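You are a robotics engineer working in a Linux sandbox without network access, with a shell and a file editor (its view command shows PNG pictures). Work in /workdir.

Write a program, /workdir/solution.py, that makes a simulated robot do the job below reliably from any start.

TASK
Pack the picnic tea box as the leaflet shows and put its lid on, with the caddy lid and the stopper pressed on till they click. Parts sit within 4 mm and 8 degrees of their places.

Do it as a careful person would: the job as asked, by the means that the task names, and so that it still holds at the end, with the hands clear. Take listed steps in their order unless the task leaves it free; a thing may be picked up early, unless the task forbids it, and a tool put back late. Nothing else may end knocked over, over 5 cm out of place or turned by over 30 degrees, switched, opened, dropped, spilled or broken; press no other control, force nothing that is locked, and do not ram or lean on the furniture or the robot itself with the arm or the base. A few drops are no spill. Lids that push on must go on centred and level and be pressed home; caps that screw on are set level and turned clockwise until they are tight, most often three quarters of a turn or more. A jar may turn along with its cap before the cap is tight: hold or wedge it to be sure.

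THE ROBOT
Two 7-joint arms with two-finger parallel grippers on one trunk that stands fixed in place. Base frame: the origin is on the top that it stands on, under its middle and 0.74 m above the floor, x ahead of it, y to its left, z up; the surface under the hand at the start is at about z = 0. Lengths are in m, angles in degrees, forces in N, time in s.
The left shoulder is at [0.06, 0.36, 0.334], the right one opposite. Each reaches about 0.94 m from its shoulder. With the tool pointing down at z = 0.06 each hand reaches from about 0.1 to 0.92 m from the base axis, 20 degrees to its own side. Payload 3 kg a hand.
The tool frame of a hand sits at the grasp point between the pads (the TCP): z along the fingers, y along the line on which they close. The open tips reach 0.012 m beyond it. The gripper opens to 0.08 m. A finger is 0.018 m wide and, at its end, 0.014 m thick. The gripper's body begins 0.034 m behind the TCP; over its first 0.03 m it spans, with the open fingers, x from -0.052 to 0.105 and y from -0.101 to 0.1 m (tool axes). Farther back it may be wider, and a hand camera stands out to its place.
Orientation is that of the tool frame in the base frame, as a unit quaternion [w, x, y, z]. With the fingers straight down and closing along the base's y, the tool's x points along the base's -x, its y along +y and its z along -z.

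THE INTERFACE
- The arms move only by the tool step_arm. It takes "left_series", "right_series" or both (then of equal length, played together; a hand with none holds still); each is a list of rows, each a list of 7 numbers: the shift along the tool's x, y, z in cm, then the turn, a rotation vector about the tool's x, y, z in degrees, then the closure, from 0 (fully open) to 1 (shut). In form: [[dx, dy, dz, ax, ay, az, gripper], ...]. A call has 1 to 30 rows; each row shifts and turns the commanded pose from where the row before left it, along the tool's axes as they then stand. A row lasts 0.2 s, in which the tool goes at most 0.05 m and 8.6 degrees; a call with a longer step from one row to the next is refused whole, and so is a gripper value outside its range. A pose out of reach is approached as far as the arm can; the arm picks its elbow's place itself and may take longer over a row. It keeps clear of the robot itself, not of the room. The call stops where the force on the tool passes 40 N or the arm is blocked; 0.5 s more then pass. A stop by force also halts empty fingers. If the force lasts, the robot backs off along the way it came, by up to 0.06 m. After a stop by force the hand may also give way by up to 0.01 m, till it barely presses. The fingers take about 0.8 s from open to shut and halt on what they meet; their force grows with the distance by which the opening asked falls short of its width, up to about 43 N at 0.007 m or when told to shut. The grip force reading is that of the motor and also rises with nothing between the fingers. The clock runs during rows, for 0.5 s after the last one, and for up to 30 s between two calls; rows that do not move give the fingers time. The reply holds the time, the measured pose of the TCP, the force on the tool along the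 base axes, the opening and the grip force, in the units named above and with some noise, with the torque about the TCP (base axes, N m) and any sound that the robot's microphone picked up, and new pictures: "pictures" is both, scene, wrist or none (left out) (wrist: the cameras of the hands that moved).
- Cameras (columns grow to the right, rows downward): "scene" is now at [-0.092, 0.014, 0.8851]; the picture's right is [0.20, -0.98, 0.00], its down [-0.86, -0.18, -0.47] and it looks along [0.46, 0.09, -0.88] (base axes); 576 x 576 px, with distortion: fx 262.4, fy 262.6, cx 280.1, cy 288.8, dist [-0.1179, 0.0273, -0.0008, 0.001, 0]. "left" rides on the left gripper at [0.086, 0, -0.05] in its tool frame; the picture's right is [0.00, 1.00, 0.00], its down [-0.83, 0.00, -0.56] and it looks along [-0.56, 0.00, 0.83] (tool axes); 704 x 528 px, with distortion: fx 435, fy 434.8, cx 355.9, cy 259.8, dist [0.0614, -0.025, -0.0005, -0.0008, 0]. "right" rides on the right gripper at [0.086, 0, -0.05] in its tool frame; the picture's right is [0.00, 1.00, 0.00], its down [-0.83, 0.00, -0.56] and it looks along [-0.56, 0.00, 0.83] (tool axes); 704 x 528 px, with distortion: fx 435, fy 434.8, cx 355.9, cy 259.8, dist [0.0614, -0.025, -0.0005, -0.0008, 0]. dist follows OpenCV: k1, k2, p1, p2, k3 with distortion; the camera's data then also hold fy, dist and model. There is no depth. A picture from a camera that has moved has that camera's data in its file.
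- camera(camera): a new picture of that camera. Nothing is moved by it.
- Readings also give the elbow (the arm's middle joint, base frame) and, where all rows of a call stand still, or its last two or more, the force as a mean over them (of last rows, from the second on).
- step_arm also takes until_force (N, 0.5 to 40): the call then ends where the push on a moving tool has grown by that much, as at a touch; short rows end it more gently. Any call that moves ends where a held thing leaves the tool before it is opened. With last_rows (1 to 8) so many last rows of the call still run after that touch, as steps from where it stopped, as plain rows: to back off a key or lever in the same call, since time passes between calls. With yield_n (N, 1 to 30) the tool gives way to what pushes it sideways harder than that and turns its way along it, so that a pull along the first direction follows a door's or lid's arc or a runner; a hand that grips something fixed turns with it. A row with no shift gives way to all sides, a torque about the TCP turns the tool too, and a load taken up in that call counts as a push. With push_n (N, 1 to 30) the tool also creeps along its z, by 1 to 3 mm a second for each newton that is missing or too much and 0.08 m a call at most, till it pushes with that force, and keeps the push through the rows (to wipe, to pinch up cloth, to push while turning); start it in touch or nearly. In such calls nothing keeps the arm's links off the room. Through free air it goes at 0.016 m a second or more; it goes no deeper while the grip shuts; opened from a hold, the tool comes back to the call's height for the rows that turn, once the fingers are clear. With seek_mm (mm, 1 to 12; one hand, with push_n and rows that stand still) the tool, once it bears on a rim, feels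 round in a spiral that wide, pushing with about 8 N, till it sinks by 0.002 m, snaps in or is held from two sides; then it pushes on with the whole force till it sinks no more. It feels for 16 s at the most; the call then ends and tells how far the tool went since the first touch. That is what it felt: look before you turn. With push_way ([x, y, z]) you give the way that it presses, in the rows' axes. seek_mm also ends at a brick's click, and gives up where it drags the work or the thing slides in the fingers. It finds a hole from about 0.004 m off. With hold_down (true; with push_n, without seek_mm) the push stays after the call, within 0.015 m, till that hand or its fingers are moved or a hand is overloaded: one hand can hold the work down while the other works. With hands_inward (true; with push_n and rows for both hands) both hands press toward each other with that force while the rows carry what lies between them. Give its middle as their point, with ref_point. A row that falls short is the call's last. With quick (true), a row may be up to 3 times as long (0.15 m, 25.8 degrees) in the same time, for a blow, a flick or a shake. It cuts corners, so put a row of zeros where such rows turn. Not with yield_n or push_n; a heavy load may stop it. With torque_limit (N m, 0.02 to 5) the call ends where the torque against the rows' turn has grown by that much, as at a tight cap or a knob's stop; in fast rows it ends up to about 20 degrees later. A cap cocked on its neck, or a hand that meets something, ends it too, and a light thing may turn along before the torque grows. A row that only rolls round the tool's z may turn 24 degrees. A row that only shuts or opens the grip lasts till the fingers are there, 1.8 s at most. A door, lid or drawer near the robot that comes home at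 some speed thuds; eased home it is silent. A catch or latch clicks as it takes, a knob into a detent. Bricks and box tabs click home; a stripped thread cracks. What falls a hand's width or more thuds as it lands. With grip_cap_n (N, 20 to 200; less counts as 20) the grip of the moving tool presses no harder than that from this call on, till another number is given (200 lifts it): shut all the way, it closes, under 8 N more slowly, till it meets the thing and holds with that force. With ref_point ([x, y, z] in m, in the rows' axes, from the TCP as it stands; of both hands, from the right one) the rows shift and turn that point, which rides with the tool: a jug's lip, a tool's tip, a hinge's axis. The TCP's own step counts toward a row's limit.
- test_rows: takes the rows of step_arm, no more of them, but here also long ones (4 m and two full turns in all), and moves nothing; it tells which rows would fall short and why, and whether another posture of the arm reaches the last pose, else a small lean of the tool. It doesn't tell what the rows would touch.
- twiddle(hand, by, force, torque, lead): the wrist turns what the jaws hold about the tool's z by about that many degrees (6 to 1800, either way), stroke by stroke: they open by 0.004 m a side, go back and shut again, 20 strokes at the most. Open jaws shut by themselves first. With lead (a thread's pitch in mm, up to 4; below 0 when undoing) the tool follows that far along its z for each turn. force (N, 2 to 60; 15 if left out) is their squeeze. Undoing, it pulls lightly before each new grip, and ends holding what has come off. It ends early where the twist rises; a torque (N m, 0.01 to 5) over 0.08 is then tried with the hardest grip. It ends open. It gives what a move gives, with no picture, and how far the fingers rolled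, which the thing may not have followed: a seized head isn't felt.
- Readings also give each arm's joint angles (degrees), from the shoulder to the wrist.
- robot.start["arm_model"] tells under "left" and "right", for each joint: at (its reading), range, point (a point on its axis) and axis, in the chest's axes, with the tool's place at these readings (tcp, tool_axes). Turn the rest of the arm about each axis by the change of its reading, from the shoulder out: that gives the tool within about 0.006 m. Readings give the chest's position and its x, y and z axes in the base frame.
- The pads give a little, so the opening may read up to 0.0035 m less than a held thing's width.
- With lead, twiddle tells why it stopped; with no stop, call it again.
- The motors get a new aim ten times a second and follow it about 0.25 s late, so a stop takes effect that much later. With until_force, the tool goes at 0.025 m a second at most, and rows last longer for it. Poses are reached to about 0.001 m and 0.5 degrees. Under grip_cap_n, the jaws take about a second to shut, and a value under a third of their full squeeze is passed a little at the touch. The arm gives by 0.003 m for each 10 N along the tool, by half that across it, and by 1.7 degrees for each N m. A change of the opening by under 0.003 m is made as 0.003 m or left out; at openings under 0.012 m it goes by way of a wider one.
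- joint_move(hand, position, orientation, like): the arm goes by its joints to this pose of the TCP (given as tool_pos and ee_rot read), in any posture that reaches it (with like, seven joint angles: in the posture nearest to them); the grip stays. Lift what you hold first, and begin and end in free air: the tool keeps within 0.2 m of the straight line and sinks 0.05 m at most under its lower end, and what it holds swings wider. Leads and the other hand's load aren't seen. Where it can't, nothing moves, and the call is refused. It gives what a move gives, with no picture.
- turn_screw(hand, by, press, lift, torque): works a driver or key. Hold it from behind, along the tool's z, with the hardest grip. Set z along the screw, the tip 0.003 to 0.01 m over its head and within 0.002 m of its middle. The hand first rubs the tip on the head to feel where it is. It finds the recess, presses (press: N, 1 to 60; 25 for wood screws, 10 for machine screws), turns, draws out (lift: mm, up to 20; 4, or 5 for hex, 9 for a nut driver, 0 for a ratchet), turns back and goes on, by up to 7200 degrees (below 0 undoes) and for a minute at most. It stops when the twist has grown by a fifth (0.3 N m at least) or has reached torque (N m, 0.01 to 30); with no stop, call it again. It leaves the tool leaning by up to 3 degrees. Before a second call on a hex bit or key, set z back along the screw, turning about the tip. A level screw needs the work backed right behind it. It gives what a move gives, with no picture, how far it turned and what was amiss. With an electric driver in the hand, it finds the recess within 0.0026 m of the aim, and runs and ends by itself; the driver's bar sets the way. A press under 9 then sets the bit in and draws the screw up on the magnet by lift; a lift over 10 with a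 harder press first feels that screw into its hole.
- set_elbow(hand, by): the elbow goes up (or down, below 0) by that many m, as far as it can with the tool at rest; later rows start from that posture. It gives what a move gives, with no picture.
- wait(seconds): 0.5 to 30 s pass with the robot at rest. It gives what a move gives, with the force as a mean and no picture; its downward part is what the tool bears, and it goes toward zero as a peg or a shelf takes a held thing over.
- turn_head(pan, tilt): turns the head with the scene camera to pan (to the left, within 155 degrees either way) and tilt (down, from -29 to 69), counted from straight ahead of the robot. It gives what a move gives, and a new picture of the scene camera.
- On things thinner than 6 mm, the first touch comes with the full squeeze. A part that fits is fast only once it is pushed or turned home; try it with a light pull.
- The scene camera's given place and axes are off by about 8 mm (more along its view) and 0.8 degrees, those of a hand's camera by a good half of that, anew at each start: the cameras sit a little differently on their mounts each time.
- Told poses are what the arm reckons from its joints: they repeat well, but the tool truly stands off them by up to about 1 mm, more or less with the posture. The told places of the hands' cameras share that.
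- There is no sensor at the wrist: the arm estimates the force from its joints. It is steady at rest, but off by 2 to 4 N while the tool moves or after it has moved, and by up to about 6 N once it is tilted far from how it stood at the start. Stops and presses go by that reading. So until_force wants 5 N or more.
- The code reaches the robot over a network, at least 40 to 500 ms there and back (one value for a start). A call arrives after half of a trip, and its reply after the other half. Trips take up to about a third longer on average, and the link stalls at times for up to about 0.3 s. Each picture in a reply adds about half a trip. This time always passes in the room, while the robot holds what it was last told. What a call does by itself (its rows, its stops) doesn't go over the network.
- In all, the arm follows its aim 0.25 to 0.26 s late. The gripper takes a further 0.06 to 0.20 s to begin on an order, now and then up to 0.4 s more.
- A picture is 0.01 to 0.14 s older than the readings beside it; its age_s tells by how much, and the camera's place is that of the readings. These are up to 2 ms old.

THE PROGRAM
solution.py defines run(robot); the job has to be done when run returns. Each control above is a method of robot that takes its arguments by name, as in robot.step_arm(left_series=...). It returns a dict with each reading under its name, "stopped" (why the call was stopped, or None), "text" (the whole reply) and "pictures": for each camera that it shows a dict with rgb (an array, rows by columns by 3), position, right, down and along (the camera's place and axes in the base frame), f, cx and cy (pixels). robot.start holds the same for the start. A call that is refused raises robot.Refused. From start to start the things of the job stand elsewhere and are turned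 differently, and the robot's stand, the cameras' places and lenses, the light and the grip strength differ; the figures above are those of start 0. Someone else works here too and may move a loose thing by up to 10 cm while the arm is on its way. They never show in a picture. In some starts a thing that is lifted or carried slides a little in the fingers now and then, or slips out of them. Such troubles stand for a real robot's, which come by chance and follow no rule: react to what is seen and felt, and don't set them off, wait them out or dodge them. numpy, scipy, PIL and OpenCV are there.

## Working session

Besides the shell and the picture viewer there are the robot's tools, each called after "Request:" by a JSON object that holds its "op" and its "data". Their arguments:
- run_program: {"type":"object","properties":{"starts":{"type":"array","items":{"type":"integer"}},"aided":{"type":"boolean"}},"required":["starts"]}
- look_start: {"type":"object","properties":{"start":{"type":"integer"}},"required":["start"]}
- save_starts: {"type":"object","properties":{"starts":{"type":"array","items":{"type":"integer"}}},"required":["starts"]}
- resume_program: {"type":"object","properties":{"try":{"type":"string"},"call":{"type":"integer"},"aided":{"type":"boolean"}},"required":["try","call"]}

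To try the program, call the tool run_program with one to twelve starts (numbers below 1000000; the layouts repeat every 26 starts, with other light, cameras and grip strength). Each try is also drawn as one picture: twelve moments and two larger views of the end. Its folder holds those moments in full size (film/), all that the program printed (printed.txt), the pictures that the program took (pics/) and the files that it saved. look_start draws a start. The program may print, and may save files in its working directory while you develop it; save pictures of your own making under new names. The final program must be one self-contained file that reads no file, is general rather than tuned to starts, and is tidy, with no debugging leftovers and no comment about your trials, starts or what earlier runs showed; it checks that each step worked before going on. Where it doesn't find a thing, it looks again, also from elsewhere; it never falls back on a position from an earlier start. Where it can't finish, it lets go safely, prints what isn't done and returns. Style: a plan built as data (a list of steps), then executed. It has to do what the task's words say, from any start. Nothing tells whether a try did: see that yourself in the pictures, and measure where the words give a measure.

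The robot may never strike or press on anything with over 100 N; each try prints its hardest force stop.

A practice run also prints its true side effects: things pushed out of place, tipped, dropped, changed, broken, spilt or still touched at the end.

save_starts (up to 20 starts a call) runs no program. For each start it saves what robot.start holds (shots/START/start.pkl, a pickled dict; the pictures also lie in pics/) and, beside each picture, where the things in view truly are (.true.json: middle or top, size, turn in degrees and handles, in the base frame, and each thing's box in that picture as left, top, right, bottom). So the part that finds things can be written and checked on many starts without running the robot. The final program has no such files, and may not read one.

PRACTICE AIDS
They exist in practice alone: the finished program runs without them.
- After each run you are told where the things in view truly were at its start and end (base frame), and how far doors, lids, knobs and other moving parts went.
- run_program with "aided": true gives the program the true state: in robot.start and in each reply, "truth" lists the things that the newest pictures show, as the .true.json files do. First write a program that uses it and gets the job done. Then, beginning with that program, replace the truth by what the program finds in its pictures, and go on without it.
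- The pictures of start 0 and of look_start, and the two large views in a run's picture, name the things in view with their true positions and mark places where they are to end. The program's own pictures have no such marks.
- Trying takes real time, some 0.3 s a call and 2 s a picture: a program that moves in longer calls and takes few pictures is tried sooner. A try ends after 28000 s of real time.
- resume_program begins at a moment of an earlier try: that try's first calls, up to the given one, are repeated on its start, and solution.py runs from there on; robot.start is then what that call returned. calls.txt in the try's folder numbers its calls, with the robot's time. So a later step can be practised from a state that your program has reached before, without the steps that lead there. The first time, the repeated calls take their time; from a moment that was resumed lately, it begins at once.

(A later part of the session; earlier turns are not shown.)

```bash
cd /workdir; ls; wc -l src/*.py; cat build.py; cat ed.py
```

```text
bak
build.py
ctx
d7
data.py
dev_log.py
dev_probe.py
dev_truth.py
e1.py
ed.py
ex6.py
fake.py
kin0.py
lay.py
lg
lib0.py
meas.py
meas2.py
meas4.py
mont.py
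old
pics
runs
rv.py
shots
solution.py
src
start0
t1.py
t2.py
t3.py
t4.py
t_cal.py
t_cal2.py
t_cal3.py
t_find.py
t_fing.py
t_fing2.py
t_hold.py
t_looks.py
t_looks2.py
t_pal.py
t_plan.py
t_prof.py
t_prof2.py
t_see.py
t_sim.py
t_tmp.py
t_why.py
tmp
vis.py
   95 src/a_head.py
  191 src/b_shapes.py
  121 src/c_chain.py
  176 src/e_vision.py
   99 src/e_zfind.py
  284 src/f_arm.py
  126 src/g_bench.py
  156 src/h_grasp.py
  318 src/i_skills.py
   27 src/j_plan.py
 1593 total
import sys,glob
parts=sorted(glob.glob('/workdir/src/*.py'))
def source(extra=(),upto='z'):
    return ''.join(open(p).read() for p in parts if p.split('/')[-1][0]<=upto)+''.join('\n\n'+open('/workdir/'+e).read() for e in extra)
if __name__=='__main__':
    open('/workdir/solution.py','w').write(source(sys.argv[1:]))
def sub(p,*pairs):
    s=open('/workdir/'+p).read()
    for a,b in pairs:
        assert s.count(a)==1,(p,a,s.count(a)); s=s.replace(a,b)
    open('/workdir/'+p,'w').write(s)
def between(p,a,b,new):
    s=open('/workdir/'+p).read(); i=s.index(a); j=s.index(b,i) if b else len(s)
    open('/workdir/'+p,'w').write(s[:i]+new+s[j:])
```

```bash
cd /workdir; cat src/a_head.py src/b_shapes.py src/c_chain.py
```

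```text
"""Packs the picnic tea box in the order of its leaflet and puts the lid on.

The parts are found with the hand cameras, by fitting solid models of them to the pictures.
Hand, grasp and arm posture are chosen for each part from what is in reach and clear.
Poses are 4 x 4 matrices in the base frame; lengths are in m and angles in degrees, except
for joint angles (radians) and the tables that are marked as being in mm.
"""
import re
from collections import Counter
from contextlib import contextmanager, suppress
from copy import copy
from dataclasses import dataclass
from heapq import heappop, heappush
from itertools import accumulate, product
from operator import attrgetter, itemgetter

import cv2
import numpy as np
from scipy.ndimage import gaussian_filter1d
from scipy.optimize import least_squares
from scipy.spatial.transform import Rotation

MM = 1e-3


class Setback(Exception):
    """Something did not work out; the step may be tried again."""


class Lost(Setback):
    """A thing is not where it was thought to be."""

    def __init__(self, thing, message):
        super().__init__(message)
        self.thing = thing


# ---------------------------------------------------------------- poses

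def shift(x=0.0, y=0.0, z=0.0):
    """A translation; arrays give a stack of them."""
    offset = np.stack(np.broadcast_arrays(x, y, z), -1)
    pose = np.tile(np.eye(4), offset.shape[:-1] + (1, 1))
    pose[..., :3, 3] = offset
    return pose


def turn(axis, degrees):
    """A rotation about 'x', 'y' or 'z'; an array of angles gives a stack of them."""
    angle = np.radians(degrees)
    i, j = {"x": (1, 2), "y": (2, 0), "z": (0, 1)}[axis]
    pose = np.tile(np.eye(4), np.shape(angle) + (1, 1))
    pose[..., i, i] = pose[..., j, j] = np.cos(angle)
    pose[..., j, i] = np.sin(angle)
    pose[..., i, j] = -np.sin(angle)
    return pose


def twist(offsets):
    """The small motion given by a translation and a rotation vector (radians)."""
    pose = shift(*offsets[:3])
    pose[:3, :3] = cv2.Rodrigues(np.asarray(offsets[3:6], float))[0]
    return pose


def rotation_vector(pose):
    return Rotation.from_matrix(pose[..., :3, :3]).as_rotvec()


def carry(pose, points):
    """Points of a pose's own frame, in the frame that the pose is given in."""
    return np.asarray(points) @ pose[..., :3, :3].swapaxes(-1, -2) + pose[..., None, :3, 3]


def unit(vectors):
    return vectors / np.maximum(np.linalg.norm(vectors, axis=-1, keepdims=True), 1e-12)


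def angle_between(a, b):
    return np.degrees(np.arccos(np.clip((unit(a) * unit(b)).sum(-1), -1, 1)))


def heading(vector):
    return np.degrees(np.arctan2(vector[..., 1], vector[..., 0]))


def about(point, motion):
    """A motion made about the given point instead of the origin."""
    return shift(*point) @ motion @ shift(*-np.asarray(point))


inverse = np.linalg.inv
UP = np.array([0.0, 0.0, 1.0])
FINGERS_DOWN = turn("y", 180)



# ---------------------------------------------------------------- the things and their shapes

# What each material looks like from above, beside a table of the first colour.
COLOURS = {"table": (85, 59, 41), "wood": (195, 162, 122), "bamboo": (190, 155, 95), "tines": (112, 85, 48),
           "glaze": (145, 125, 98), "clay": (48, 30, 20), "brown": (62, 24, 11), "dark": (8, 6, 5),
           "handle": (64, 36, 25), "purple": (30, 15, 28), "recess": (70, 48, 30), "red": (122, 19, 15),
           "green": (92, 125, 52), "blue": (72, 90, 115), "white": (245, 235, 232),
           "pad": (42, 40, 42), "plate": (235, 235, 235), "shank": (200, 200, 200)}
MATERIALS = list(COLOURS)
OF_THE_HAND = MATERIALS.index("pad")


class Loft:
    """A body with a round or many-sided section, stretched along its x by twice `stretch` (mm).

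    Its profile has rows (radius, height, material from here on), in mm, and runs from the middle
    of the underside up the outside to the middle of the top or of the hollow.
    """

    def __init__(self, profile, sides=36, stretch=0.0, at=np.eye(4)):
        self.profile = np.array([row[:2] for row in profile]) * MM
        self.sides, self.stretch, self.at = sides, stretch * MM, at
        angles = (np.arange(sides) + 0.5) * 2 * np.pi / sides
        ways = np.stack([np.cos(angles), np.sin(angles), 0 * angles], 1) / np.cos(np.pi / sides)
        rings = carry(at, [r * ways + np.sign(ways) * [self.stretch, 0, 0] + z * UP for r, z in self.profile])
        after = np.roll(rings, -1, 1)
        self.quads = np.stack([rings[:-1], after[:-1], after[1:], rings[1:]], 2).reshape(-1, 4, 3)
        self.spacing = np.clip(np.linalg.norm(np.ptp(rings, axis=(0, 1))) / 20, 2 * MM, 5 * MM)
        bands = list(accumulate(profile[:-1], lambda last, row: row[2] if row[2:] else last, initial=""))
        self.materials = np.repeat([MATERIALS.index(name) for name in bands[1:]], sides)
        faces = np.arange(len(self.quads)).reshape(-1, sides)
        self.edges = [(self.quads[a, 2], self.quads[a, corner], a, b)
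                      for corner, own, next_to in ((1, faces, np.roll(faces, -1, 1)), (3, faces[:-1], faces[1:]))
                      for a, b in zip(own.ravel(), next_to.ravel())]

    def gap(self, points):
        """The points' distances from the body, below zero inside it."""
        x, y, z = carry(inverse(self.at), points).T
        radius = np.maximum(np.abs(x) - self.stretch, np.abs(y)) if self.sides == 4 else np.hypot(x, y)
        r, z = radius[:, None] - self.profile[:-1, 0], z[:, None] - self.profile[:-1, 1]
        dr, dz = np.diff(self.profile, axis=0).T
        share = np.clip((r * dr + z * dz) / (dr * dr + dz * dz), 0, 1)
        crossings = ((z > 0) != (z > dz)) & ((r * dz - z * dr) * dz < 0)
        return np.hypot(r - share * dr, z - share * dz).min(1) * np.where(crossings.sum(1) % 2, -1, 1)


def slab(length, width, foot, top, material, at=np.eye(4)):
    return Loft([(0, foot, material), (width / 2, foot), (width / 2, top), (0, top)], 4, (length - width) / 2, at)


def spot(x, y, z, radius, material):
    return Loft([(radius, z, material), (radius, z + 0.1), (0, z + 0.1)], at=shift(x * MM, y * MM))


class Thing:
    """A rigid thing with its lofts, its pose (the last one, while it is not known) and what rides on it.

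    It looks the same when it is turned about its z by any of `spins`, and can rest at any of `tilts`.
    Gaps to it count from `berth` outside it.
    """
    FAR = 0.05

    def __init__(self, name, *lofts, spins=(0,), tilts=(0,), pose=None):
        self.name, self.lofts, self.spins, self.tilts = name, lofts, turn("z", np.array(spins, float)), tilts
        self.pose, self.known, self.berth = pose, pose is not None, 0.0
        self.holder, self.riders = None, []
        self.quads = np.vstack([loft.quads for loft in lofts])
        self.materials = np.hstack([loft.materials for loft in lofts])
        self.normals = unit(np.cross(self.quads[:, 2] - self.quads[:, 0], self.quads[:, 3] - self.quads[:, 1]))
        firsts = accumulate((len(loft.quads) for loft in lofts), initial=0)
        marks = [(a + (b - a) * (k + 0.5) / count, unit(b - a), (first + face, first + neighbour))
                 for loft, first in zip(lofts, firsts) for a, b, face, neighbour in loft.edges
                 for count in [int(np.ceil(np.linalg.norm(b - a) / loft.spacing))] for k in range(count)]
        self.points, self.tangents, self.sides = map(np.array, zip(*marks))
        self.low, self.high = self.quads.min((0, 1)), self.quads.max((0, 1))
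        self.middle, self.size = (self.low + self.high) / 2, np.linalg.norm(self.high - self.low)

    def __str__(self):
        return self.name

    @property
    def centre(self):
        return carry(self.pose, [self.middle])[0]

    @property
    def upright(self):
        return self.pose[2, 2] > 0.9

    @property
    def spins_freely(self):
        return abs(self.pose[2, 2]) > 0.9 and len(self.spins) == len(ROUND)

    @property
    def upright_spins(self):
        """Those of its spins that turn it about the vertical."""
        return self.spins if self.upright or self.spins_freely else self.spins[:1]

    def heights(self, pose):
        """The heights of its lowest and highest points at a pose."""
        heights = carry(pose, self.points)[:, 2]
        return heights.min(), heights.max()

    def at(self, pose):
        """A stand-in for it at another pose."""
        twin = copy(self)
        twin.pose = pose
        return twin

    def move(self, pose, known=True):
        for rider in self.riders:
            rider.move(pose @ inverse(self.pose) @ rider.pose, known)
        self.pose, self.known = pose, known

    def ride(self, holder):
        """From now on it moves with a holder, or with none."""
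        if self.holder:
            self.holder.riders.remove(self)
        if holder:
            holder.riders.append(self)
        self.holder = holder

    def rests(self, tilts):
        """Its poses on the table at the given tilts, in steps of yaw, with its middle over the origin."""
        poses = [turn("z", yaw) @ turn("y", tilt) @ shift(*-self.middle) for tilt in tilts
                 for yaw in range(0, 360 if tilt % 180 else 360 // len(self.spins), 10 if self.size > 0.16 else 30)]
        return [shift(z=-self.heights(pose)[0]) @ pose for pose in poses]

    def balls(self, pose):
        """Balls that roughly cover it at a pose."""
        cells = np.unique(np.round(carry(pose, self.points) / 0.012), axis=0)
        return np.hstack([cells * 0.012, np.full((len(cells), 1), 0.006)])

    def gap(self, balls):
        """The least gap to a set of balls (or to each of a stack of sets), FAR at most."""
        points, radii = carry(inverse(self.pose), balls[..., :3]), balls[..., 3] + self.berth
        near = (np.abs(points - self.middle) - self.high + self.middle).max(-1) < radii + self.FAR
        gaps = np.full(radii.shape, self.FAR)
        gaps[near] = np.min([loft.gap(points[near]) for loft in self.lofts], axis=0) - radii[near]
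        return gaps.min(-1)


def gap_to(things, balls):
    return np.min([thing.gap(balls) for thing in things], axis=0)


ROUND, BOTH_WAYS = range(0, 360, 15), (0, 180)
BOX_FLOOR = 7
BOWL_SEAT, TUBE_SEAT, FLASK_SEAT = (-40, 0), (58, 31), (58, -29)


def catalogue():
    """All that stands on the table, each with its origin in the middle of its underside."""
    along_x = shift(0, 0, 7.5 * MM) @ turn("y", 90)
    plug = [(0, 0, "wood"), (62, 0), (62, 6), (70, 6)]
    things = [
        Thing("box", Loft([(0, 0, "wood"), (70, 0), (70, 92), (63, 92), (63, 14, "purple"), (0, 14)], 4, 32.5),
              spot(*BOWL_SEAT, 14, 24, "recess"), spot(*TUBE_SEAT, 14, 20, "recess"),
              spot(*FLASK_SEAT, 14, 21, "recess")),
        Thing("lid", Loft(plug + [(70, 14), (0, 14)], 4, 32.5), slab(79, 13, 14, 33.6, "handle"), spins=BOTH_WAYS),
        Thing("tray", Loft(plug + [(70, 38), (63, 38), (63, 10), (0, 10)], 4, 32.5),
              *[slab(13.6, 8, 10, 20, "purple", shift(x * MM, y * MM) @ turn("z", 90))
                for x, y in product((-60, 60), (-15, 15))], spins=BOTH_WAYS),
        Thing("bowl", Loft([(0, 0, "clay"), (24.5, 0), (24.5, 6), (36, 11), (44.5, 21), (49, 35), (50.6, 56.5),
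                            (49, 58.5, "glaze"), (47.5, 57.5), (46.7, 55), (45.5, 38), (41, 24), (34, 17), (23, 16),
                            (0, 16)]), spins=ROUND),
        Thing("scoop case", Loft([(0, -80, "bamboo"), (7.6, -80), (7.6, -47, "purple"), (7.6, -43, "bamboo"),
                                  (7.6, 43, "purple"), (7.6, 47, "bamboo"), (7.6, 80), (0, 80)], 8, at=along_x),
              spins=BOTH_WAYS),
        Thing("stand", slab(44, 44, 0, 18, "wood"), spot(0, 0, 18, 6.5, "dark"), spins=range(0, 360, 90)),
        Thing("caddy", Loft([(0, 0, "red"), (19, 0), (22, 5.5), (23.2, 31), (22, 33), (20, 33.8, "dark"), (20, 40.3),
                             (18, 44), (17.2, 41, "green"), (0, 41)]), spins=ROUND, tilts=(0, 90, 180)),
        Thing("caddy lid", Loft([(0, 0, "red"), (23, 0), (23, 10), (21.1, 17), (0, 18.7)]), spins=ROUND),
        Thing("flask", Loft([(0, 0, "blue"), (18.3, 0), (19.5, 8), (20.9, 29.5), (17.9, 38.8), (10.5, 43.5), (10.5, 56.3),
                             (7.3, 56.3), (6.3, 54.2, "dark"), (6, 40), (0, 40)]), spins=ROUND, tilts=(0, 90)),
        Thing("whisk", Loft([(0, 0, "tines"), (13, 0), (15, 7), (15, 18), (10.2, 35.6, "clay"), (10.2, 39),
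                             (8.6, 39.5, "bamboo"), (8.6, 73), (7.8, 74.5), (0, 74.5)]), spins=ROUND, tilts=(0, 97)),
        Thing("tube", Loft([(0, 0, "brown"), (20.2, 0), (20.2, 58.4, "table"), (18.1, 58.4, "dark"), (18.1, 3), (0, 3)]),
              spins=ROUND, tilts=(0, 90, 180)),
        Thing("stopper", Loft([(0, 0, "bamboo"), (4, 0), (5.7, 2), (5.7, 11), (8.5, 11), (8.5, 14.6, "red"),
                               (8.5, 16.4, "bamboo"), (8.5, 26), (6, 29), (0, 29)]), spins=ROUND, tilts=(90,)),
        Thing("leaflet", slab(420, 297, -4, 0, "white", turn("x", 64) @ shift(0, 0.1485)))]
    return {thing.name: thing for thing in things}


def fixtures():
    """The wall behind the table and the mast of the head."""
    return [Thing("wall", slab(2400, 100, 0, 1200, "table"), pose=shift(0.79) @ turn("z", 90)),
            Thing("mast", slab(150, 80, 0, 160, "pad"), pose=shift(-0.06)),
            Thing("pole", slab(100, 100, 0, 1000, "pad"), pose=shift(-0.09))]

# ---------------------------------------------------------------- the arms' geometry

LINKS = [turn("x", tip) @ shift(a, 0, d) for a, d, tip in
         [(0, 0, 0), (0, 0, -90), (0, 0.316, 90), (0.0825, 0, 90), (-0.0825, 0.384, -90), (0, 0, 90),
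          (0.088, 0, 90)]]
TOOL = shift(0, 0, 0.207) @ turn("z", 180)

# Balls (x, y, z, radius; mm) that cover links 1 to 6, each in its link's frame.
LINK_BALLS = [np.array(balls) * MM for balls in (
    [(0, 0, -120, 60), (0, -40, -70, 55), (0, -30, 0, 60), (0, -80, 0, 58)],
    [(0, 0, 30, 60), (0, 0, 80, 58), (0, -70, 40, 55), (0, -120, 0, 60), (0, -170, 0, 60)],
    [(0, 0, -100, 60), (40, 30, -40, 58), (80, 60, 0, 55), (80, 20, 0, 55)],
    [(0, 0, 20, 55), (0, 0, 60, 55), (-45, 40, 30, 58), (-80, 100, 0, 58)],
    [(0, 0, -220, 58), (0, 40, -180, 48), (0, 80, -130, 32), (0, 90, -80, 32), (0, 85, 0, 48), (0, 35, 0, 50)],
    [(0, 0, 5, 50), (45, 10, 0, 50), (88, 35, 0, 48), (88, -15, 0, 48)])]
UPPER_ARM, FOREARM, WRIST = slice(0, 9), slice(15, 20), slice(20, None)

# The gripper's body, the case on its back and its camera, in the tool frame.
PALM_BALLS = MM * np.array(
    [(x, y, -42, 8) for x in (-13, 13) for y in np.linspace(-94, 94, 15)]
    + [(x, y, -78, 20) for x in (-11, 11) for y in np.linspace(-84, 84, 7)]
    + [(-44, y, z, 9) for y in (-22, 0, 22) for z in (-55, -75)]
    + [(0, 0, -125, 47), (0, 65, -115, 30), (0, -65, -115, 30), (96, 0, -66, 21), (60, 0, -83, 12)])


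def finger_balls(opening):
    finger = MM * np.array([(-4, 7, 7, 5), (4, 7, 7, 5), (0, 7, -2, 9), (0, 15, -22, 11)])
    finger[:, 1] += opening / 2
    return np.vstack([finger, finger * [1, -1, 1, 1]])


def hand_balls(opening):
    return np.vstack([PALM_BALLS, finger_balls(opening)])


def placed_balls(pose, balls):
    centres = carry(pose, balls[:, :3])
    return np.concatenate([centres, np.broadcast_to(balls[:, 3:], centres.shape[:-1] + (1,))], -1)


def gap_between(balls, others):
    """The least gap between two sets of balls."""
    a, b = balls[..., :3], others[..., :3]
    squares = (a * a).sum(-1)[..., None] + (b * b).sum(-1)[..., None, :] - 2 * a @ b.swapaxes(-1, -2)
    return (np.sqrt(np.maximum(squares, 0)) - balls[..., 3:] - others[..., None, :, 3]).min((-1, -2))


class Chain:
    """Kinematics of one arm. Its joint vectors count alike for both arms; readings are mirrored."""

    def __init__(self, model, chest):
        self.side = np.sign(model["axis"][0][2])
        self.shoulder = np.add(chest, model["point"][0])
        self.signs = np.array([self.side, 1, self.side, -1, self.side, -1, self.side])
        self.zeros = np.array([0, 0, 0, 0, 0, 180.0, 0])
        self.low, self.high = np.sort(self.joints(np.transpose(model["range"])), axis=0)
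        self.foot = Thing("foot", Loft([(0, 0, "white"), (74, 0), (74, 70), (62, 80), (62, 200), (0, 200)], 16),
                          slab(180, 140, 0, 110, "white", shift(-0.085) @ turn("z", 90)),
                          slab(200, 170, 0, 20, "white", shift(-0.07) @ turn("z", 90)),
                          pose=shift(*self.shoulder[:2]))

    def joints(self, readings):
        return np.radians(self.signs * readings + self.zeros)

    def readings(self, joints):
        return (np.degrees(joints) - self.zeros) * self.signs

    def frames(self, joints):
        """The frames of the seven links and of the tool."""
        frames = [shift(*self.shoulder)]
        for k, link in enumerate(LINKS):
            frames.append(frames[-1] @ link @ turn("z", np.degrees(joints[..., k])))
        return np.stack(frames[1:] + [frames[-1] @ TOOL], -3)

    def tool(self, joints):
        return self.frames(joints)[..., 7, :, :]

    def balls(self, joints):
        frames = self.frames(joints)
        return np.concatenate([placed_balls(frames[..., k, :, :], balls) for k, balls in enumerate(LINK_BALLS)], -2)

    def slack(self, joints):
        """Degrees left to the nearest joint's end."""
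        return np.degrees(np.minimum(joints - self.low, self.high - joints).min(-1))

    def follow(self, poses, joints, rounds=8, keep_elbow=False):
        """Joint vectors for a stack of poses, close to the given ones, and which of them fit."""
        joints = joints.copy()
        for _ in range(rounds):
            frames = self.frames(joints)
            tool, axes = frames[:, 7], frames[:, :7, :3, 2]
            spin = rotation_vector(poses[:, :3, :3] @ tool[:, :3, :3].swapaxes(1, 2))
            error = np.hstack([poses[:, :3, 3] - tool[:, :3, 3], 0.3 * spin])
            rates = np.dstack([np.cross(axes, tool[:, None, :3, 3] - frames[:, :7, :3, 3]), 0.3 * axes])
            if keep_elbow:
                rates[:, 2] = 0
            step = (rates @ np.linalg.solve(rates.swapaxes(1, 2) @ rates + 1e-4 * np.eye(6), error[..., None]))[..., 0]
            joints += step / np.maximum(np.abs(step).max(1, keepdims=True) / 0.4, 1)
            joints[:, 3] = np.clip(joints[:, 3], -3.3, -0.5)
        return joints, np.linalg.norm(error, axis=1) < 0.5 * MM

    def reach(self, poses, elbow):
        """Joint vectors with the elbow up and swung aside by the given angles, and which of them fit."""
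        way = poses[:, :3, 2]
        wrist = poses[:, :3, 3] - 0.207 * way - self.shoulder
        outward = unit(wrist * [1, 1, 0])
        across = np.cross(UP, outward)
        offset = unit(np.cross(way, across))
        wrist -= 0.088 * offset
        span = np.clip(np.linalg.norm(wrist, axis=1), 0.2, 0.7)
        lift = np.arctan2((wrist * outward).sum(1), wrist[:, 2]) - np.arccos((span ** 2 - 0.0476) / (0.6532 * span)) - 0.255
        bend = np.arccos((0.261 - span ** 2) / 0.2566) - 3.608
        pitch = np.arctan2((way * outward).sum(1), -way[:, 2])
        roll = np.arctan2((poses[:, :3, 1] * offset).sum(1), -(poses[:, :3, 0] * offset).sum(1))
        guess = np.stack([np.radians(heading(outward)) - elbow * np.cos(lift), lift, elbow, bend, 0 * bend,
                          np.minimum(lift - bend + pitch, 3.0), roll], 1)
        joints, fits = self.follow(poses, guess, 16, keep_elbow=True)
        middle = (self.low + self.high) / 2
        return (joints - middle + np.pi) % (2 * np.pi) - np.pi + middle, fits
```

```bash
cd /workdir; cat src/f_arm.py
```

```text
# ---------------------------------------------------------------- moving the arms

FULL_OPENING = 0.08
TIPS, TIP_EDGE = 0.0115, 0.009  # of the fingers, along the tool's z and x
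GIVE = 0.3 * MM                 # of the arm, for each newton
HOVER = 0.2
ELBOWS = np.radians([0, 35, -35, 70, -70])


@dataclass
class Margins:
    """The least gaps that a plan may leave."""
    hand: float         # to the things
    links: float        # to the things and to each other
    other_arm: float
    feet: float         # what the robot's own guard adds around the feet of its arms
    joints: float       # to the ends of their ranges, in degrees


# From roomy to tight. The last are for a part in the hand, which is never held quite as it was planned.
MARGINS = [Margins(1 * MM, 0.01, 0.075, 0.032, 4), Margins(-1 * MM, 0.005, 0.045, 0.026, 2),
           Margins(-2 * MM, 0.003, 0.025, 0.018, 1.5), Margins(-8 * MM, 0.0, 0.015, 0.018, 1)]


@dataclass
class Approach:
    """A way for an arm to get to one of some tool poses: straight down from a posture that hovers over it."""
    arm: "Arm"
    score: float
    choice: int
    hover: np.ndarray


def best_of(options):
    return max(filter(None, options), key=attrgetter("score"), default=None)


class Arm:
    """One arm with its gripper, its camera and what it holds."""

    def __init__(self, robot, name, scene):
        self.robot, self.name, self.scene = robot, name, scene
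        self.chain = Chain(robot.start["arm_model"][name], robot.start["chest position"])
        self.parking = np.radians([-152 * self.chain.side, -10, 0, -120, 0, 110, 0])
        self.other = None
        self.mount = np.eye(4)
        self.load, self.hold, self.grasp, self.origin = None, None, None, None
        self.heard_click = False
        self.asked = FULL_OPENING
        self.plan_afresh(MARGINS[0])
        self.read(robot.start)

    def plan_afresh(self, margins):
        self.margins, self.chain.foot.berth, self.failed_postures = margins, margins.feet, []

    def read(self, reply):
        self.pose = shift(*reply[f"{self.name}_tool_pos"])
        self.pose[:3, :3] = Rotation.from_quat(np.roll(reply[f"{self.name}_ee_rot"], -1)).as_matrix()
        self.joints = self.chain.joints(np.array(reply[f"{self.name}_joint angles"]))
        self.opening = reply[f"{self.name}_grip_width"]

    def call(self, control, **arguments):
        reply = control(**arguments)
        self.read(reply)
        self.heard_click |= bool(re.search("heard:.*(snap|click)", reply["text"]))
        if self.load:
            self.load.move(self.pose @ self.hold)
            if self.opening < 0.8 * MM or "left the tool" in (reply["stopped"] or ""):
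                load, self.load = self.load, None
                raise Lost(load, f"the {load} slipped out of the fingers")
        return reply

    @property
    def fingertips(self):
        """The middle of what comes down first when the fingers are shut."""
        return carry(self.pose, [(TIP_EDGE * np.clip(-20 * self.pose[2, 0], -1, 1), 0, TIPS)])[0]

    def picture(self):
        self.call(self.robot.wait, seconds=0.5)
        return Picture(self.robot.camera(camera=self.name)["pictures"][self.name], self)

    # -- straight moves

    def play(self, poses, **options):
        """Takes the tool through a stack of poses, one for each row."""
        ways = inverse(np.array([self.pose, *poses[:-1]])) @ poses
        closure = np.full(len(poses), np.clip(1 - self.asked / FULL_OPENING, 0, 1))
        rows = np.column_stack([100 * ways[:, :3, 3], np.degrees(rotation_vector(ways)), closure])
        try:
            return self.call(self.robot.step_arm, **{f"{self.name}_series": rows.tolist()}, **options)
        except self.robot.Refused as refusal:
            raise Setback(f"the {self.name} arm refused a move: {refusal}") from refusal

    def feel(self, pose, step, **options):
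        """Goes straight toward a pose, at most `step` in a row, and tells whether it was stopped."""
        for _ in range(12):
            way = inverse(self.pose) @ pose
            offsets = np.r_[way[:3, 3], rotation_vector(way)]
            count = int(np.ceil(max(np.linalg.norm(offsets[:3]) / step, np.linalg.norm(offsets[3:]) / 0.09, 1)))
            poses = np.array([self.pose @ twist(offsets * (k + 1) / count) for k in range(min(count, 30))])
            stopped = bool(self.play(poses, **options)["stopped"])
            if stopped or count <= 30:
                break
        return stopped

    def glide(self, pose, step=0.02, **options):
        """Goes straight to a pose, through free air."""
        for _ in range(2):
            stopped = self.feel(pose, step, **options)
            if np.linalg.norm((self.pose - pose)[:3, 3]) < 3 * MM:
                return
            if stopped:
                break
        raise Setback(f"the {self.name} hand fell short")

    def touch_down(self, depth):
        """Goes down slowly, by `depth` at most, till it bears."""
        self.feel(shift(z=-depth) @ self.pose, 1.5 * MM, until_force=6)

    def press(self, force):
        """Presses on what it bears on and eases off again, unless that has clicked; tells whether it has."""
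        if not self.heard_click:
            goal = shift(z=-3 * MM - force * GIVE) @ self.pose
            if not self.feel(goal, MM, until_force=force):
                self.feel(shift(z=self.pose[2, 3] - goal[2, 3]) @ self.pose, 0.005)
        return self.heard_click

    def jiggle(self, radius):
        """Circles out and in again with a light push, so that the load finds its opening."""
        phase = np.pi * np.arange(1, 31) / 30
        circles = radius * np.sin(phase) * np.exp(8j * phase)
        sinking = shift(circles.real, circles.imag, -np.minimum(2 * phase, 1.2 + 0.5 * phase) * MM)
        turning = about(self.load.centre, turn("z", radius / MM / 4 * np.sin(5 * phase)))
        self.play(sinking @ turning @ self.pose, until_force=16)

    def rise(self, height=HOVER):
        self.glide(shift(z=max(height - self.pose[2, 3], 0)) @ self.pose)

    def grip(self, opening):
        self.asked = opening
        self.play(self.pose[None])

    # -- clearance

    def obstacles(self, ignore=None):
        return [thing for thing in self.scene if thing.known and thing not in (self.load, ignore)]

    def body_balls(self, joints):
        hand = placed_balls(self.chain.tool(joints), hand_balls(FULL_OPENING))
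        return np.concatenate([self.chain.balls(joints), hand], -2)

    def hand_room(self, poses, opening, ignore=None):
        """The gaps that the palm and the fingers leave to the things, at each of a stack of tool poses."""
        things, palm = self.obstacles(ignore), placed_balls(poses, PALM_BALLS)
        return np.array([np.minimum(gap_to(things, palm), (palm[..., 2] - palm[..., 3]).min(-1)),
                         gap_to(things, placed_balls(poses, finger_balls(opening)))])

    def link_room(self, joints, balls):
        """The gap that the links leave to the things, and the hand and the wrist to their own arm."""
        links, hand = self.chain.balls(joints), placed_balls(self.chain.tool(joints), balls)
        far_end = np.concatenate([links[:, WRIST], hand], 1)
        return np.min([gap_to(self.obstacles(), links[:, 9:]), links[:, 9:, 2].min(1) - 0.06,
                       gap_between(far_end, links[:, UPPER_ARM]), gap_between(hand, links[:, FOREARM]) + 0.02], axis=0)

    def approach(self, poses, opening=FULL_OPENING, bias=0.0, ignore=None):
        """The roomiest way to one of a stack of tool poses, or None."""
        least, room = MARGINS[-1] if self.load else self.margins, self.hand_room(poses, opening, ignore)
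        worth = bias + np.sqrt(np.clip(room / 0.02, 0, 1)).sum(0) * 1.5
        lifts, balls = np.maximum(HOVER - poses[:, 2, 3], 0), hand_balls(opening)
        tall = [thing for thing in self.obstacles(ignore) if thing.high[2] > HOVER / 2]
        choices, best = np.flatnonzero(np.isfinite(worth) & (room.min(0) > least.hand)), None
        descents = shift(z=np.outer([0.25, 0.5, 0.75, 1], lifts[choices])) @ poses[choices]
        choices = choices[gap_to(tall, placed_balls(descents, balls)).min(0) > least.hand]
        for elbow in ELBOWS:
            if not len(choices) or best and best.score > worth[choices].max() + 2.6 - 0.4 * abs(elbow):
                break
            hovers, fits = self.chain.reach(shift(z=lifts[choices]) @ poses[choices], np.full(len(choices), elbow))
            fits &= self.chain.slack(hovers) > least.joints
            for posture in self.failed_postures:
                fits &= np.abs(hovers - posture).max(1) > 0.3
            chosen, hovers = choices[fits], hovers[fits]
            if not len(chosen):
                continue
            halfway, _ = self.chain.follow(shift(z=lifts[chosen] / 2) @ poses[chosen], hovers)
            lows, fits = self.chain.follow(poses[chosen], halfway)
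            slack = np.minimum(self.chain.slack(hovers), self.chain.slack(lows))
            bodies = np.concatenate([self.body_balls(hovers), self.body_balls(lows)], 1)
            apart = gap_between(bodies, self.other.body_balls(self.other.parking))
            links = np.minimum(self.link_room(hovers, balls), self.link_room(lows, balls))
            scores = worth[chosen] + np.minimum([slack / 20, links / 0.04, apart / 0.13], 1).sum(0) - 0.4 * abs(elbow)
            scores -= 0.03 * np.abs(hovers - self.joints).max(1) + 0.3 * hovers[:, 4] ** 2
            fits &= (slack > least.joints) & (links > least.links) & (apart > least.other_arm) & (lows[:, 3] < -0.62)
            k = np.where(fits, scores, -np.inf).argmax()
            if fits[k]:
                best = best_of([best, Approach(self, scores[k], chosen[k], hovers[k])])
        return best

    # -- moves by the joints

    def rooms(self, postures):
        """For each of a stack of postures, how far the gaps that matter on the way exceed what is wanted."""
        balls = np.vstack([hand_balls(self.opening), *([self.load.balls(self.hold)] if self.load else [])])
        hand = placed_balls(self.chain.tool(postures), balls)
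        whole = np.concatenate([self.chain.balls(postures), hand], 1)
        return np.column_stack([gap_to(self.obstacles(), hand) - 0.025, self.link_room(postures, balls) - 0.025,
                                gap_between(whole, self.other.body_balls(self.other.joints)) - 0.075,
                                hand[..., 2].min(1) - 0.1])

    def is_clear(self, start, goal, least):
        """Whether the straight way between two postures leaves the least rooms and does not sag."""
        path = np.linspace(start, goal, 3 + int(np.abs(goal - start).max() / 0.04))
        heights = self.chain.tool(path)[:, 2, 3]
        return heights.min() > heights[[0, -1]].min() - 0.04 and (self.rooms(path) > least).all()

    def detours(self, joints):
        """Postures near a given one from which the way may be more open: raised, swung aside or drawn in."""
        raised = self.chain.follow(shift(z=0.12) @ self.chain.tool(joints[None]), joints[None])[0][0]
        drawn_in = np.array([joints[0] + joints[2] * np.cos(joints[1]), -0.17, 0, -2.1, 0, 1.93, joints[6]])
        swung = [posture + swing * np.eye(7)[0] for posture in (joints, raised) for swing in (-0.4, 0.4)]
        return [posture for posture in (raised, drawn_in, *swung) if self.chain.slack(posture) > 1]

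    def route(self, goal):
        """The shortest series of postures that leads to a goal by clear ways, or None."""
        stops = np.array([self.joints, goal, *self.detours(self.joints), *self.detours(goal)])
        least = np.zeros((len(stops), 4))
        least[:2] = np.minimum(self.rooms(stops[:2]) - 4 * MM, 0)  # Its own ends may well be tight.
        queue, reached = [(0.0, [0])], set()
        while queue:
            length, path = heappop(queue)
            leg = path[-2:]
            if leg[-1] in reached or reached and not self.is_clear(*stops[leg], least[leg].min(0)):
                continue
            if leg[-1] == 1:
                return stops[path]
            reached.add(leg[-1])
            for k, stop in enumerate(stops):
                heappush(queue, (length + np.linalg.norm(stop - stops[leg[-1]]) + 0.5, [*path, k]))

    def swing(self, joints):
        """Goes straight to a posture: by the joints, or else, as near the other arm, by moving the tool."""
        pose = self.chain.tool(joints)
        try:
            reply = self.call(self.robot.joint_move, hand=self.name, position=pose[:3, 3].tolist(),
                              orientation=np.roll(Rotation.from_matrix(pose[:3, :3]).as_quat(), 1).tolist(),
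                              like=self.chain.readings(joints).tolist())
        except self.robot.Refused:
            for pose in self.chain.tool(np.linspace(self.joints, joints, 7)[1:]):
                self.glide(pose)
        else:
            if reply["stopped"]:
                raise Setback(f"the {self.name} arm was stopped on its way: {reply['stopped']}")

    def travel(self, goal):
        """Goes to a posture if there is a clear way to it, and tells whether there was."""
        stops = self.route(goal)
        if stops is None:
            return False
        for start, end in zip(stops, stops[1:]):
            legs = 1 + int(np.abs(end - start)[:6].max() / 1.2)
            for joints in np.linspace(start, end, legs + 1)[1:]:
                self.swing(joints)
        return True

    def park(self):
        goal = np.r_[self.parking[:6], self.joints[6]]
        return np.abs(goal - self.joints).max() < 0.15 or self.travel(goal)

    def hover(self, approach):
        """Sends the other arm out of the way and goes to the start of an approach."""
        with self.trying(approach):
            if not ((self.other.park() or self.park() and self.other.park()) and self.travel(approach.hover)):
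                raise Setback(f"the {self.name} arm found no clear way")

    @contextmanager
    def trying(self, approach):
        """Has later plans avoid an approach that ends in a setback of its own making."""
        try:
            yield
        except Setback as setback:
            if not isinstance(setback, Lost):
                self.failed_postures.append(approach.hover)
            raise
```

```bash
cd /workdir; cat src/g_bench.py src/h_grasp.py
```

```text
# ---------------------------------------------------------------- keeping track of the things

SURVEYS = ([(0.36, -0.58), (0.36, -0.25), (0.36, 0.42), (0.36, 0.08)],
           [(0.48, 0.45), (0.22, 0.12), (0.48, -0.05), (0.22, -0.15), (0.48, -0.5), (0.2, -0.62)])
SURE = 0.95
NEARBY = np.array([[-0.02], [0.02]])


def views(point, distances, yaws, tilts):
    """Tool poses at which the camera looks at a point, tilted from straight down."""
    distance, yaw, tilt = np.array(list(product(distances, yaws, tilts)), float).T
    eyes = shift(*point) @ turn("z", yaw) @ turn("y", 180 - tilt) @ shift(z=-distance) @ turn("z", 90)
    return eyes @ inverse(LENS)


class Bench:
    """The two arms and what they know of the things on the table."""

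    def __init__(self, robot):
        self.things = catalogue()
        self.box, self.leaflet, self.stand = (self.things[name] for name in ("box", "leaflet", "stand"))
        scene = [*self.things.values(), *fixtures()]
        self.arms = left, right = Arm(robot, "left", scene), Arm(robot, "right", scene)
        left.other, right.other = right, left
        scene += [left.chain.foot, right.chain.foot]
        self.table, self.surveyed = None, False

    def look(self, arms, poses, bias=0.0):
        """A picture from one of some tool poses, in a list that is empty if none can be reached."""
        for _ in range(3):
            approach = best_of(arm.approach(poses, bias=bias) for arm in arms)
            if not approach:
                break
            with suppress(Setback):
                approach.arm.hover(approach)
                return [approach.arm.picture()]
        return []

    def overview(self, spots):
        """Pictures from high over some spots of the table, each by the arm on that side."""
        yaws = np.arange(-90, 91, 30)
        return [picture for x, y in spots for picture in
                self.look([self.arms[int(y < 0)]], views((x, y, 0), [0.55], yaws, [0]), -np.abs(yaws) / 15)]

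    def inspect(self, thing, arm=None, like=None):
        """A picture of a thing from close by; if it can be, by a given arm with its hand turned like a given pose."""
        poses = views(thing.centre, thing.size / 2 + np.array([0.17, 0.23]), range(0, 360, 20), (12, 28))
        bias = -10 * poses[:, 2, 3]
        if like is not None:
            bias -= angle_between(poses[:, :3, :2].swapaxes(1, 2), like[:3, :2].T).sum(1) / 60
        pictures = arm and self.look([arm], poses, bias) or self.look(self.arms, poses, bias)
        if not pictures:
            raise Setback(f"no hand can look at the {thing}")
        return pictures[0]

    def calibrate(self, arm, pictures):
        """Finds how a camera sits on its mount, from views of the box from three sides."""
        box = self.box
        pictures = [picture for picture in pictures if picture.arm is arm]
        for side in (-90, 0, 100):
            poses = views(box.centre, (0.29, 0.36), side + np.arange(-40, 41, 20), (24, 12, 36))
            usual = views(box.centre, [0.29], [side], [24])
            pictures += self.look([arm], poses, -8 * np.linalg.norm((poses - usual)[:, :3, 3], axis=1))
        for slide in (56, 12, 4):
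            share, _ = fit(pictures, box, spread(15, 15, 0, 0, 0, 3), slide, spread(8, 8, 10, 1, 1, 1))
            box.move(max(box.pose @ turn("z", BOTH_WAYS), key=lambda pose: support(pictures, box.at(pose))[0]))
        if share < 0.65:
            arm.mount = np.eye(4)
            raise Setback(f"the {arm.name} camera's pictures do not fit the box")

    def accept(self, thing, sureness, pose):
        thing.move(pose if sureness > SURE else thing.pose, known=sureness > SURE)
        return thing.known

    def survey(self):
        """Calibrates both cameras and finds all things."""
        box, leaflet, pictures = self.box, self.leaflet, []
        for arm in self.arms:
            arm.rise(0.42)
        for spots in SURVEYS:
            pictures += self.overview(spots)
            if pictures:
                self.table = find_table(pictures)
                self.accept(leaflet, *find_leaflet(pictures, leaflet))
                self.accept(box, *max((find([picture], box, [0], self.table) for picture in pictures), key=itemgetter(0)))
            if leaflet.known and box.known:
                break
        else:
            raise Setback("the box and its leaflet were not both found")
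        for arm in self.arms:
            self.calibrate(arm, pictures)
        self.accept(leaflet, *find_leaflet(pictures, leaflet))
        others = [thing for thing in self.things.values() if not thing.known]
        for thing in others:
            self.accept(thing, *find(pictures, thing, thing.tilts[:1], self.table))
        self.search(others, SURVEYS[1:], pictures)
        self.surveyed = True

    def search(self, things, surveys, pictures=()):
        """Looks from one set of spots after another till the things are found, and tells whether they are.

        Each find has to stand a closer look.
        """
        pictures = list(pictures)
        for spots in surveys:
            missing = [thing for thing in things if not thing.known]
            pictures += self.overview(spots) if missing else []
            for thing in missing:
                if pictures and self.accept(thing, *find(pictures, thing, thing.tilts, self.table)):
                    with suppress(Setback):
                        pictures.append(self.inspect(thing))
                        self.accept(thing, *find(pictures[-1:], thing, thing.tilts, thing.centre[:2] + NEARBY))
        return all(thing.known for thing in things)

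    def refit(self, picture, thing, leeway=ON_TABLE):
        """Corrects a thing's pose by a picture. Tells whether it showed there; None if it is out of view."""
        twin = thing.at(thing.pose)
        if support([picture], twin)[1] < 12:
            return None
        share, _ = fit([picture], twin, leeway)
        shown = bool(share > 0.5 or share + likeness([picture], twin) > 0.8)
        if shown:
            thing.move(twin.pose)
        return shown


# ---------------------------------------------------------------- choosing grasps

@dataclass
class Grasp:
    """How the fingers take a part, in mm."""
    width: float            # of what lies between the pads
    opening: float          # on the way in and out
    tips: float             # their height over the part's underside, or over its axis if it is not upright
    along: float = 0.0      # the place along the part ...
    aside: float = 0.0      # ... and across it
    cant: float = 0.0       # of the fingers, to lie along a wall that flares
    yaw: float = 0.0        # of the closing line, from straight across the part
    upright: bool = True    # whether it is meant for the part the right way up
    drags: bool = False     # whether the part is drawn in from the side as the fingers close
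    cost: float = 0.0       # how much less it is liked than the plainest grasp


GRASPS = {
    "bowl": [Grasp(5, 20, 44.5, aside=46.8, cant=2)],
    "caddy": [Grasp(45.5, 56, 29), Grasp(45.5, 60, -11, along=22, upright=False)],
    "caddy lid": [Grasp(46, 57, 3)],
    "tube": [Grasp(4.5, 17, 44, aside=17.7), Grasp(40, 56, -11, along=32, upright=False)],
    "whisk": [Grasp(17, 29, 60), Grasp(17, 32, -8, along=60, upright=False)],
    "flask": [Grasp(21, 32, 44.5), Grasp(41, 56, -12, along=26, upright=False)],
    "stopper": [Grasp(17, 29, 13), Grasp(17, 29, -7, along=24, upright=False),
                *(Grasp(17, 46, -7, along=14.5, yaw=yaw, upright=False, cost=3) for yaw in range(20, 180, 20))],
    "tray": [Grasp(7, 23, 21, aside=66.5)],
    "scoop case": [Grasp(15, 29, 2, along, cost=abs(along) / 30) for along in (0, -35, 35)],
    "lid": [*(Grasp(13, 34, 17, along, cost=abs(along) / 15) for along in (0, -28, 28)),
            *(Grasp(13, 80, 17, along, 27, drags=True, cost=3 + abs(along) / 15) for along in (0, -25, 25))]}
LEANS = (0, *(side * lean for lean in (10, 20, 24, 30, 38, 45, 52, 60) for side in (-1, 1)))


@dataclass
class Move:
    """A way to get at a part: the approach, the tool's pose in the part's frame, and the grasp or the push."""
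    score: float
    approach: Approach
    tool: np.ndarray
    grasp: Grasp = None
    end: np.ndarray = None
    push: np.ndarray = None


def leaning(lean):
    """The pose of a tool that leans about its closing line, with the tips' lowest edge at the origin's height."""
    return shift(z=TIPS * np.cos(np.radians(lean)) + TIP_EDGE * abs(np.sin(np.radians(lean)))) @ turn("y", 180 + lean)


def level_frame(part, along):
    """A frame with x along a part and z up, at a place on its underside, or on its axis if it is not upright."""
    if part.upright:
        return part.pose @ shift(along)
    return shift(*carry(part.pose, [along * UP])[0]) @ turn("z", heading(part.pose[:3, 2]))


def holds(part):
    """All ways to grip a part as it lies, the cheapest first: cost, grasp and tool pose in the part's frame."""
    ways = []
    for grasp in GRASPS[part.name]:
        if grasp.upright == part.upright:
            under = level_frame(part, grasp.along * MM) @ shift(0, grasp.aside * MM, grasp.tips * MM) @ turn("x", -grasp.cant)
            for lean, flip in product(LEANS, BOTH_WAYS if grasp.aside or grasp.along else (0,)):
                tool = under @ turn("z", grasp.yaw + flip) @ leaning(lean)
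                if part.gap(placed_balls(tool, PALM_BALLS)) > 2 * MM:
                    ways.append((grasp.cost + abs(lean) / 15, grasp, inverse(part.pose) @ tool))
    return sorted(ways, key=itemgetter(0))


class Planner(Bench):
    """Works out how to get at the parts."""

    def obstacles(self, ignore=None):
        return self.arms[0].obstacles(ignore)

    def plan_carry(self, part, goals):
        """The best way to grip a part so that the same hand can put it down at one of a stack of poses, or None."""
        moves, dearest, spins = [], np.inf, part.upright_spins
        for (cost, grasp, tool), arm in product(holds(part), self.arms):
            if cost < dearest and abs((goals[0] @ tool)[2, 1]) < 0.2:
                opening = grasp.opening * MM
                taking = arm.approach(part.pose @ spins @ tool, opening, ignore=part)
                putting = taking and arm.approach(goals @ tool, opening, ignore=part)
                if putting:
                    moves.append(Move(taking.score + putting.score - cost, taking, spins[taking.choice] @ tool, grasp,
                                      goals[putting.choice] @ tool))
                    dearest = min(dearest, cost + 1.5)
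        return best_of(moves)

    def can_take(self, part):
        return any(arm.approach(part.pose @ part.upright_spins @ tool, grasp.opening * MM, ignore=part)
                   for (_, grasp, tool), arm in product(holds(part), self.arms))

    def openness(self, places, ignore=None):
        """How freely a hand can work at each of some places: the gap to what is in the way or to the table's end."""
        balls = np.array([[(x, y, 0.055, 0.1)] for x, y in places])
        from_arms = [np.linalg.norm(places - arm.chain.shoulder[:2], axis=1) - 0.28 for arm in self.arms]
        from_ends = np.minimum(places[:, 1] - self.table[0, 1], self.table[1, 1] - places[:, 1]) - 0.1
        return np.min([gap_to(self.obstacles(ignore), balls), *from_arms, 3 * from_ends], axis=0)

    def free_places(self, part, rest, near):
        """Poses like a resting pose of a part, at the most open places of the table near a point."""
        places = grid((0.26, -0.62), (0.56, 0.5), 0.03, 0.0).reshape(-1, 3)[:, :2]
        clear = gap_to(self.obstacles(), np.array([[(x, y, 0.02, part.size / 2)] for x, y in places])) > 0.01
        scores = np.minimum(self.openness(places), 0.03) - 0.05 * np.linalg.norm(places - near[:2], axis=1) + clear
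        rest = shift(*-carry(rest, [part.middle])[0, :2]) @ rest
        return np.array([shift(*places[k]) @ turn("z", yaw) @ rest
                         for k in np.argsort(-scores)[:3] for yaw in range(0, 360, 30)])

    def slides(self, thing, height, distances, worth):
        """Clear ways along the table that gain something: a frame behind the thing, points on the way, and the gain."""
        middle = level_frame(thing, 0.0 if thing.upright else thing.middle[2])
        middle[2, 3] = height
        standing = [other for other in self.obstacles(thing) if not other.holder]
        for bearing, distance in product(range(0, 360, 30 if thing.spins_freely else 90), distances):
            frame = middle @ turn("z", bearing)
            way = np.linspace(0, distance, 9)[:, None] * frame[:3, 0]
            gain = worth(way[-1]) - worth(way[0])
            gaps = gap_to(standing, placed_balls(shift(*way.T), thing.balls(thing.pose)))
            if gain > 0.01 and gaps[1:].min() > min(gaps[0], 0.003):
                behind = carry(inverse(frame) @ thing.pose, thing.points)[:, 0].min() - 0.02
                yield frame @ shift(behind), way, gain - 0.1 * distance

    def plan_push(self, thing, slides, part):
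        """The best way to make one of some slides with the shut fingers after which a part can be taken, or None."""
        yaws, leans = np.array(list(product(range(0, 360, 90), LEANS))).T
        tools = turn("z", yaws) @ np.array([*map(leaning, leans)])
        moves, pose = [], thing.pose
        for (frame, way, gain), arm in product(slides, self.arms):
            poses = frame @ tools
            room = np.min([arm.hand_room(shift(*stop) @ poses, 0.0, thing) for stop in way], axis=(0, 1))
            start = arm.approach(poses, 0.0, np.where(room > arm.margins.hand + 2 * MM, -np.abs(leans) / 40, -np.inf))
            if start and arm.approach(shift(*way[-1]) @ poses[[start.choice]], 0.0, ignore=thing):
                moves.append(Move(start.score + 50 * gain, start, inverse(pose) @ poses[start.choice], push=way[-1]))
        for move in sorted(moves, key=attrgetter("score"), reverse=True)[:8]:
            thing.move(shift(*move.push) @ pose)
            helps = self.can_take(part)
            thing.move(pose)
            if helps:
                return move

    def plan_push_out(self, part):
        """A push that takes a part to a more open place."""
        def openness(slide):
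            return self.openness((part.centre + slide)[None, :2], part)[0]

        return self.plan_push(part, self.slides(part, 2 * MM, (0.03, 0.06, 0.1, 0.15, 0.2), openness), part)

    def plan_room_for(self, part):
        """A short push that takes the box away from a part."""
        def gap(slide):
            return self.box.gap(np.r_[part.centre - slide, 0.06][None])

        return self.plan_push(self.box, self.slides(self.box, 0.075, [0.035], gap), part)
```

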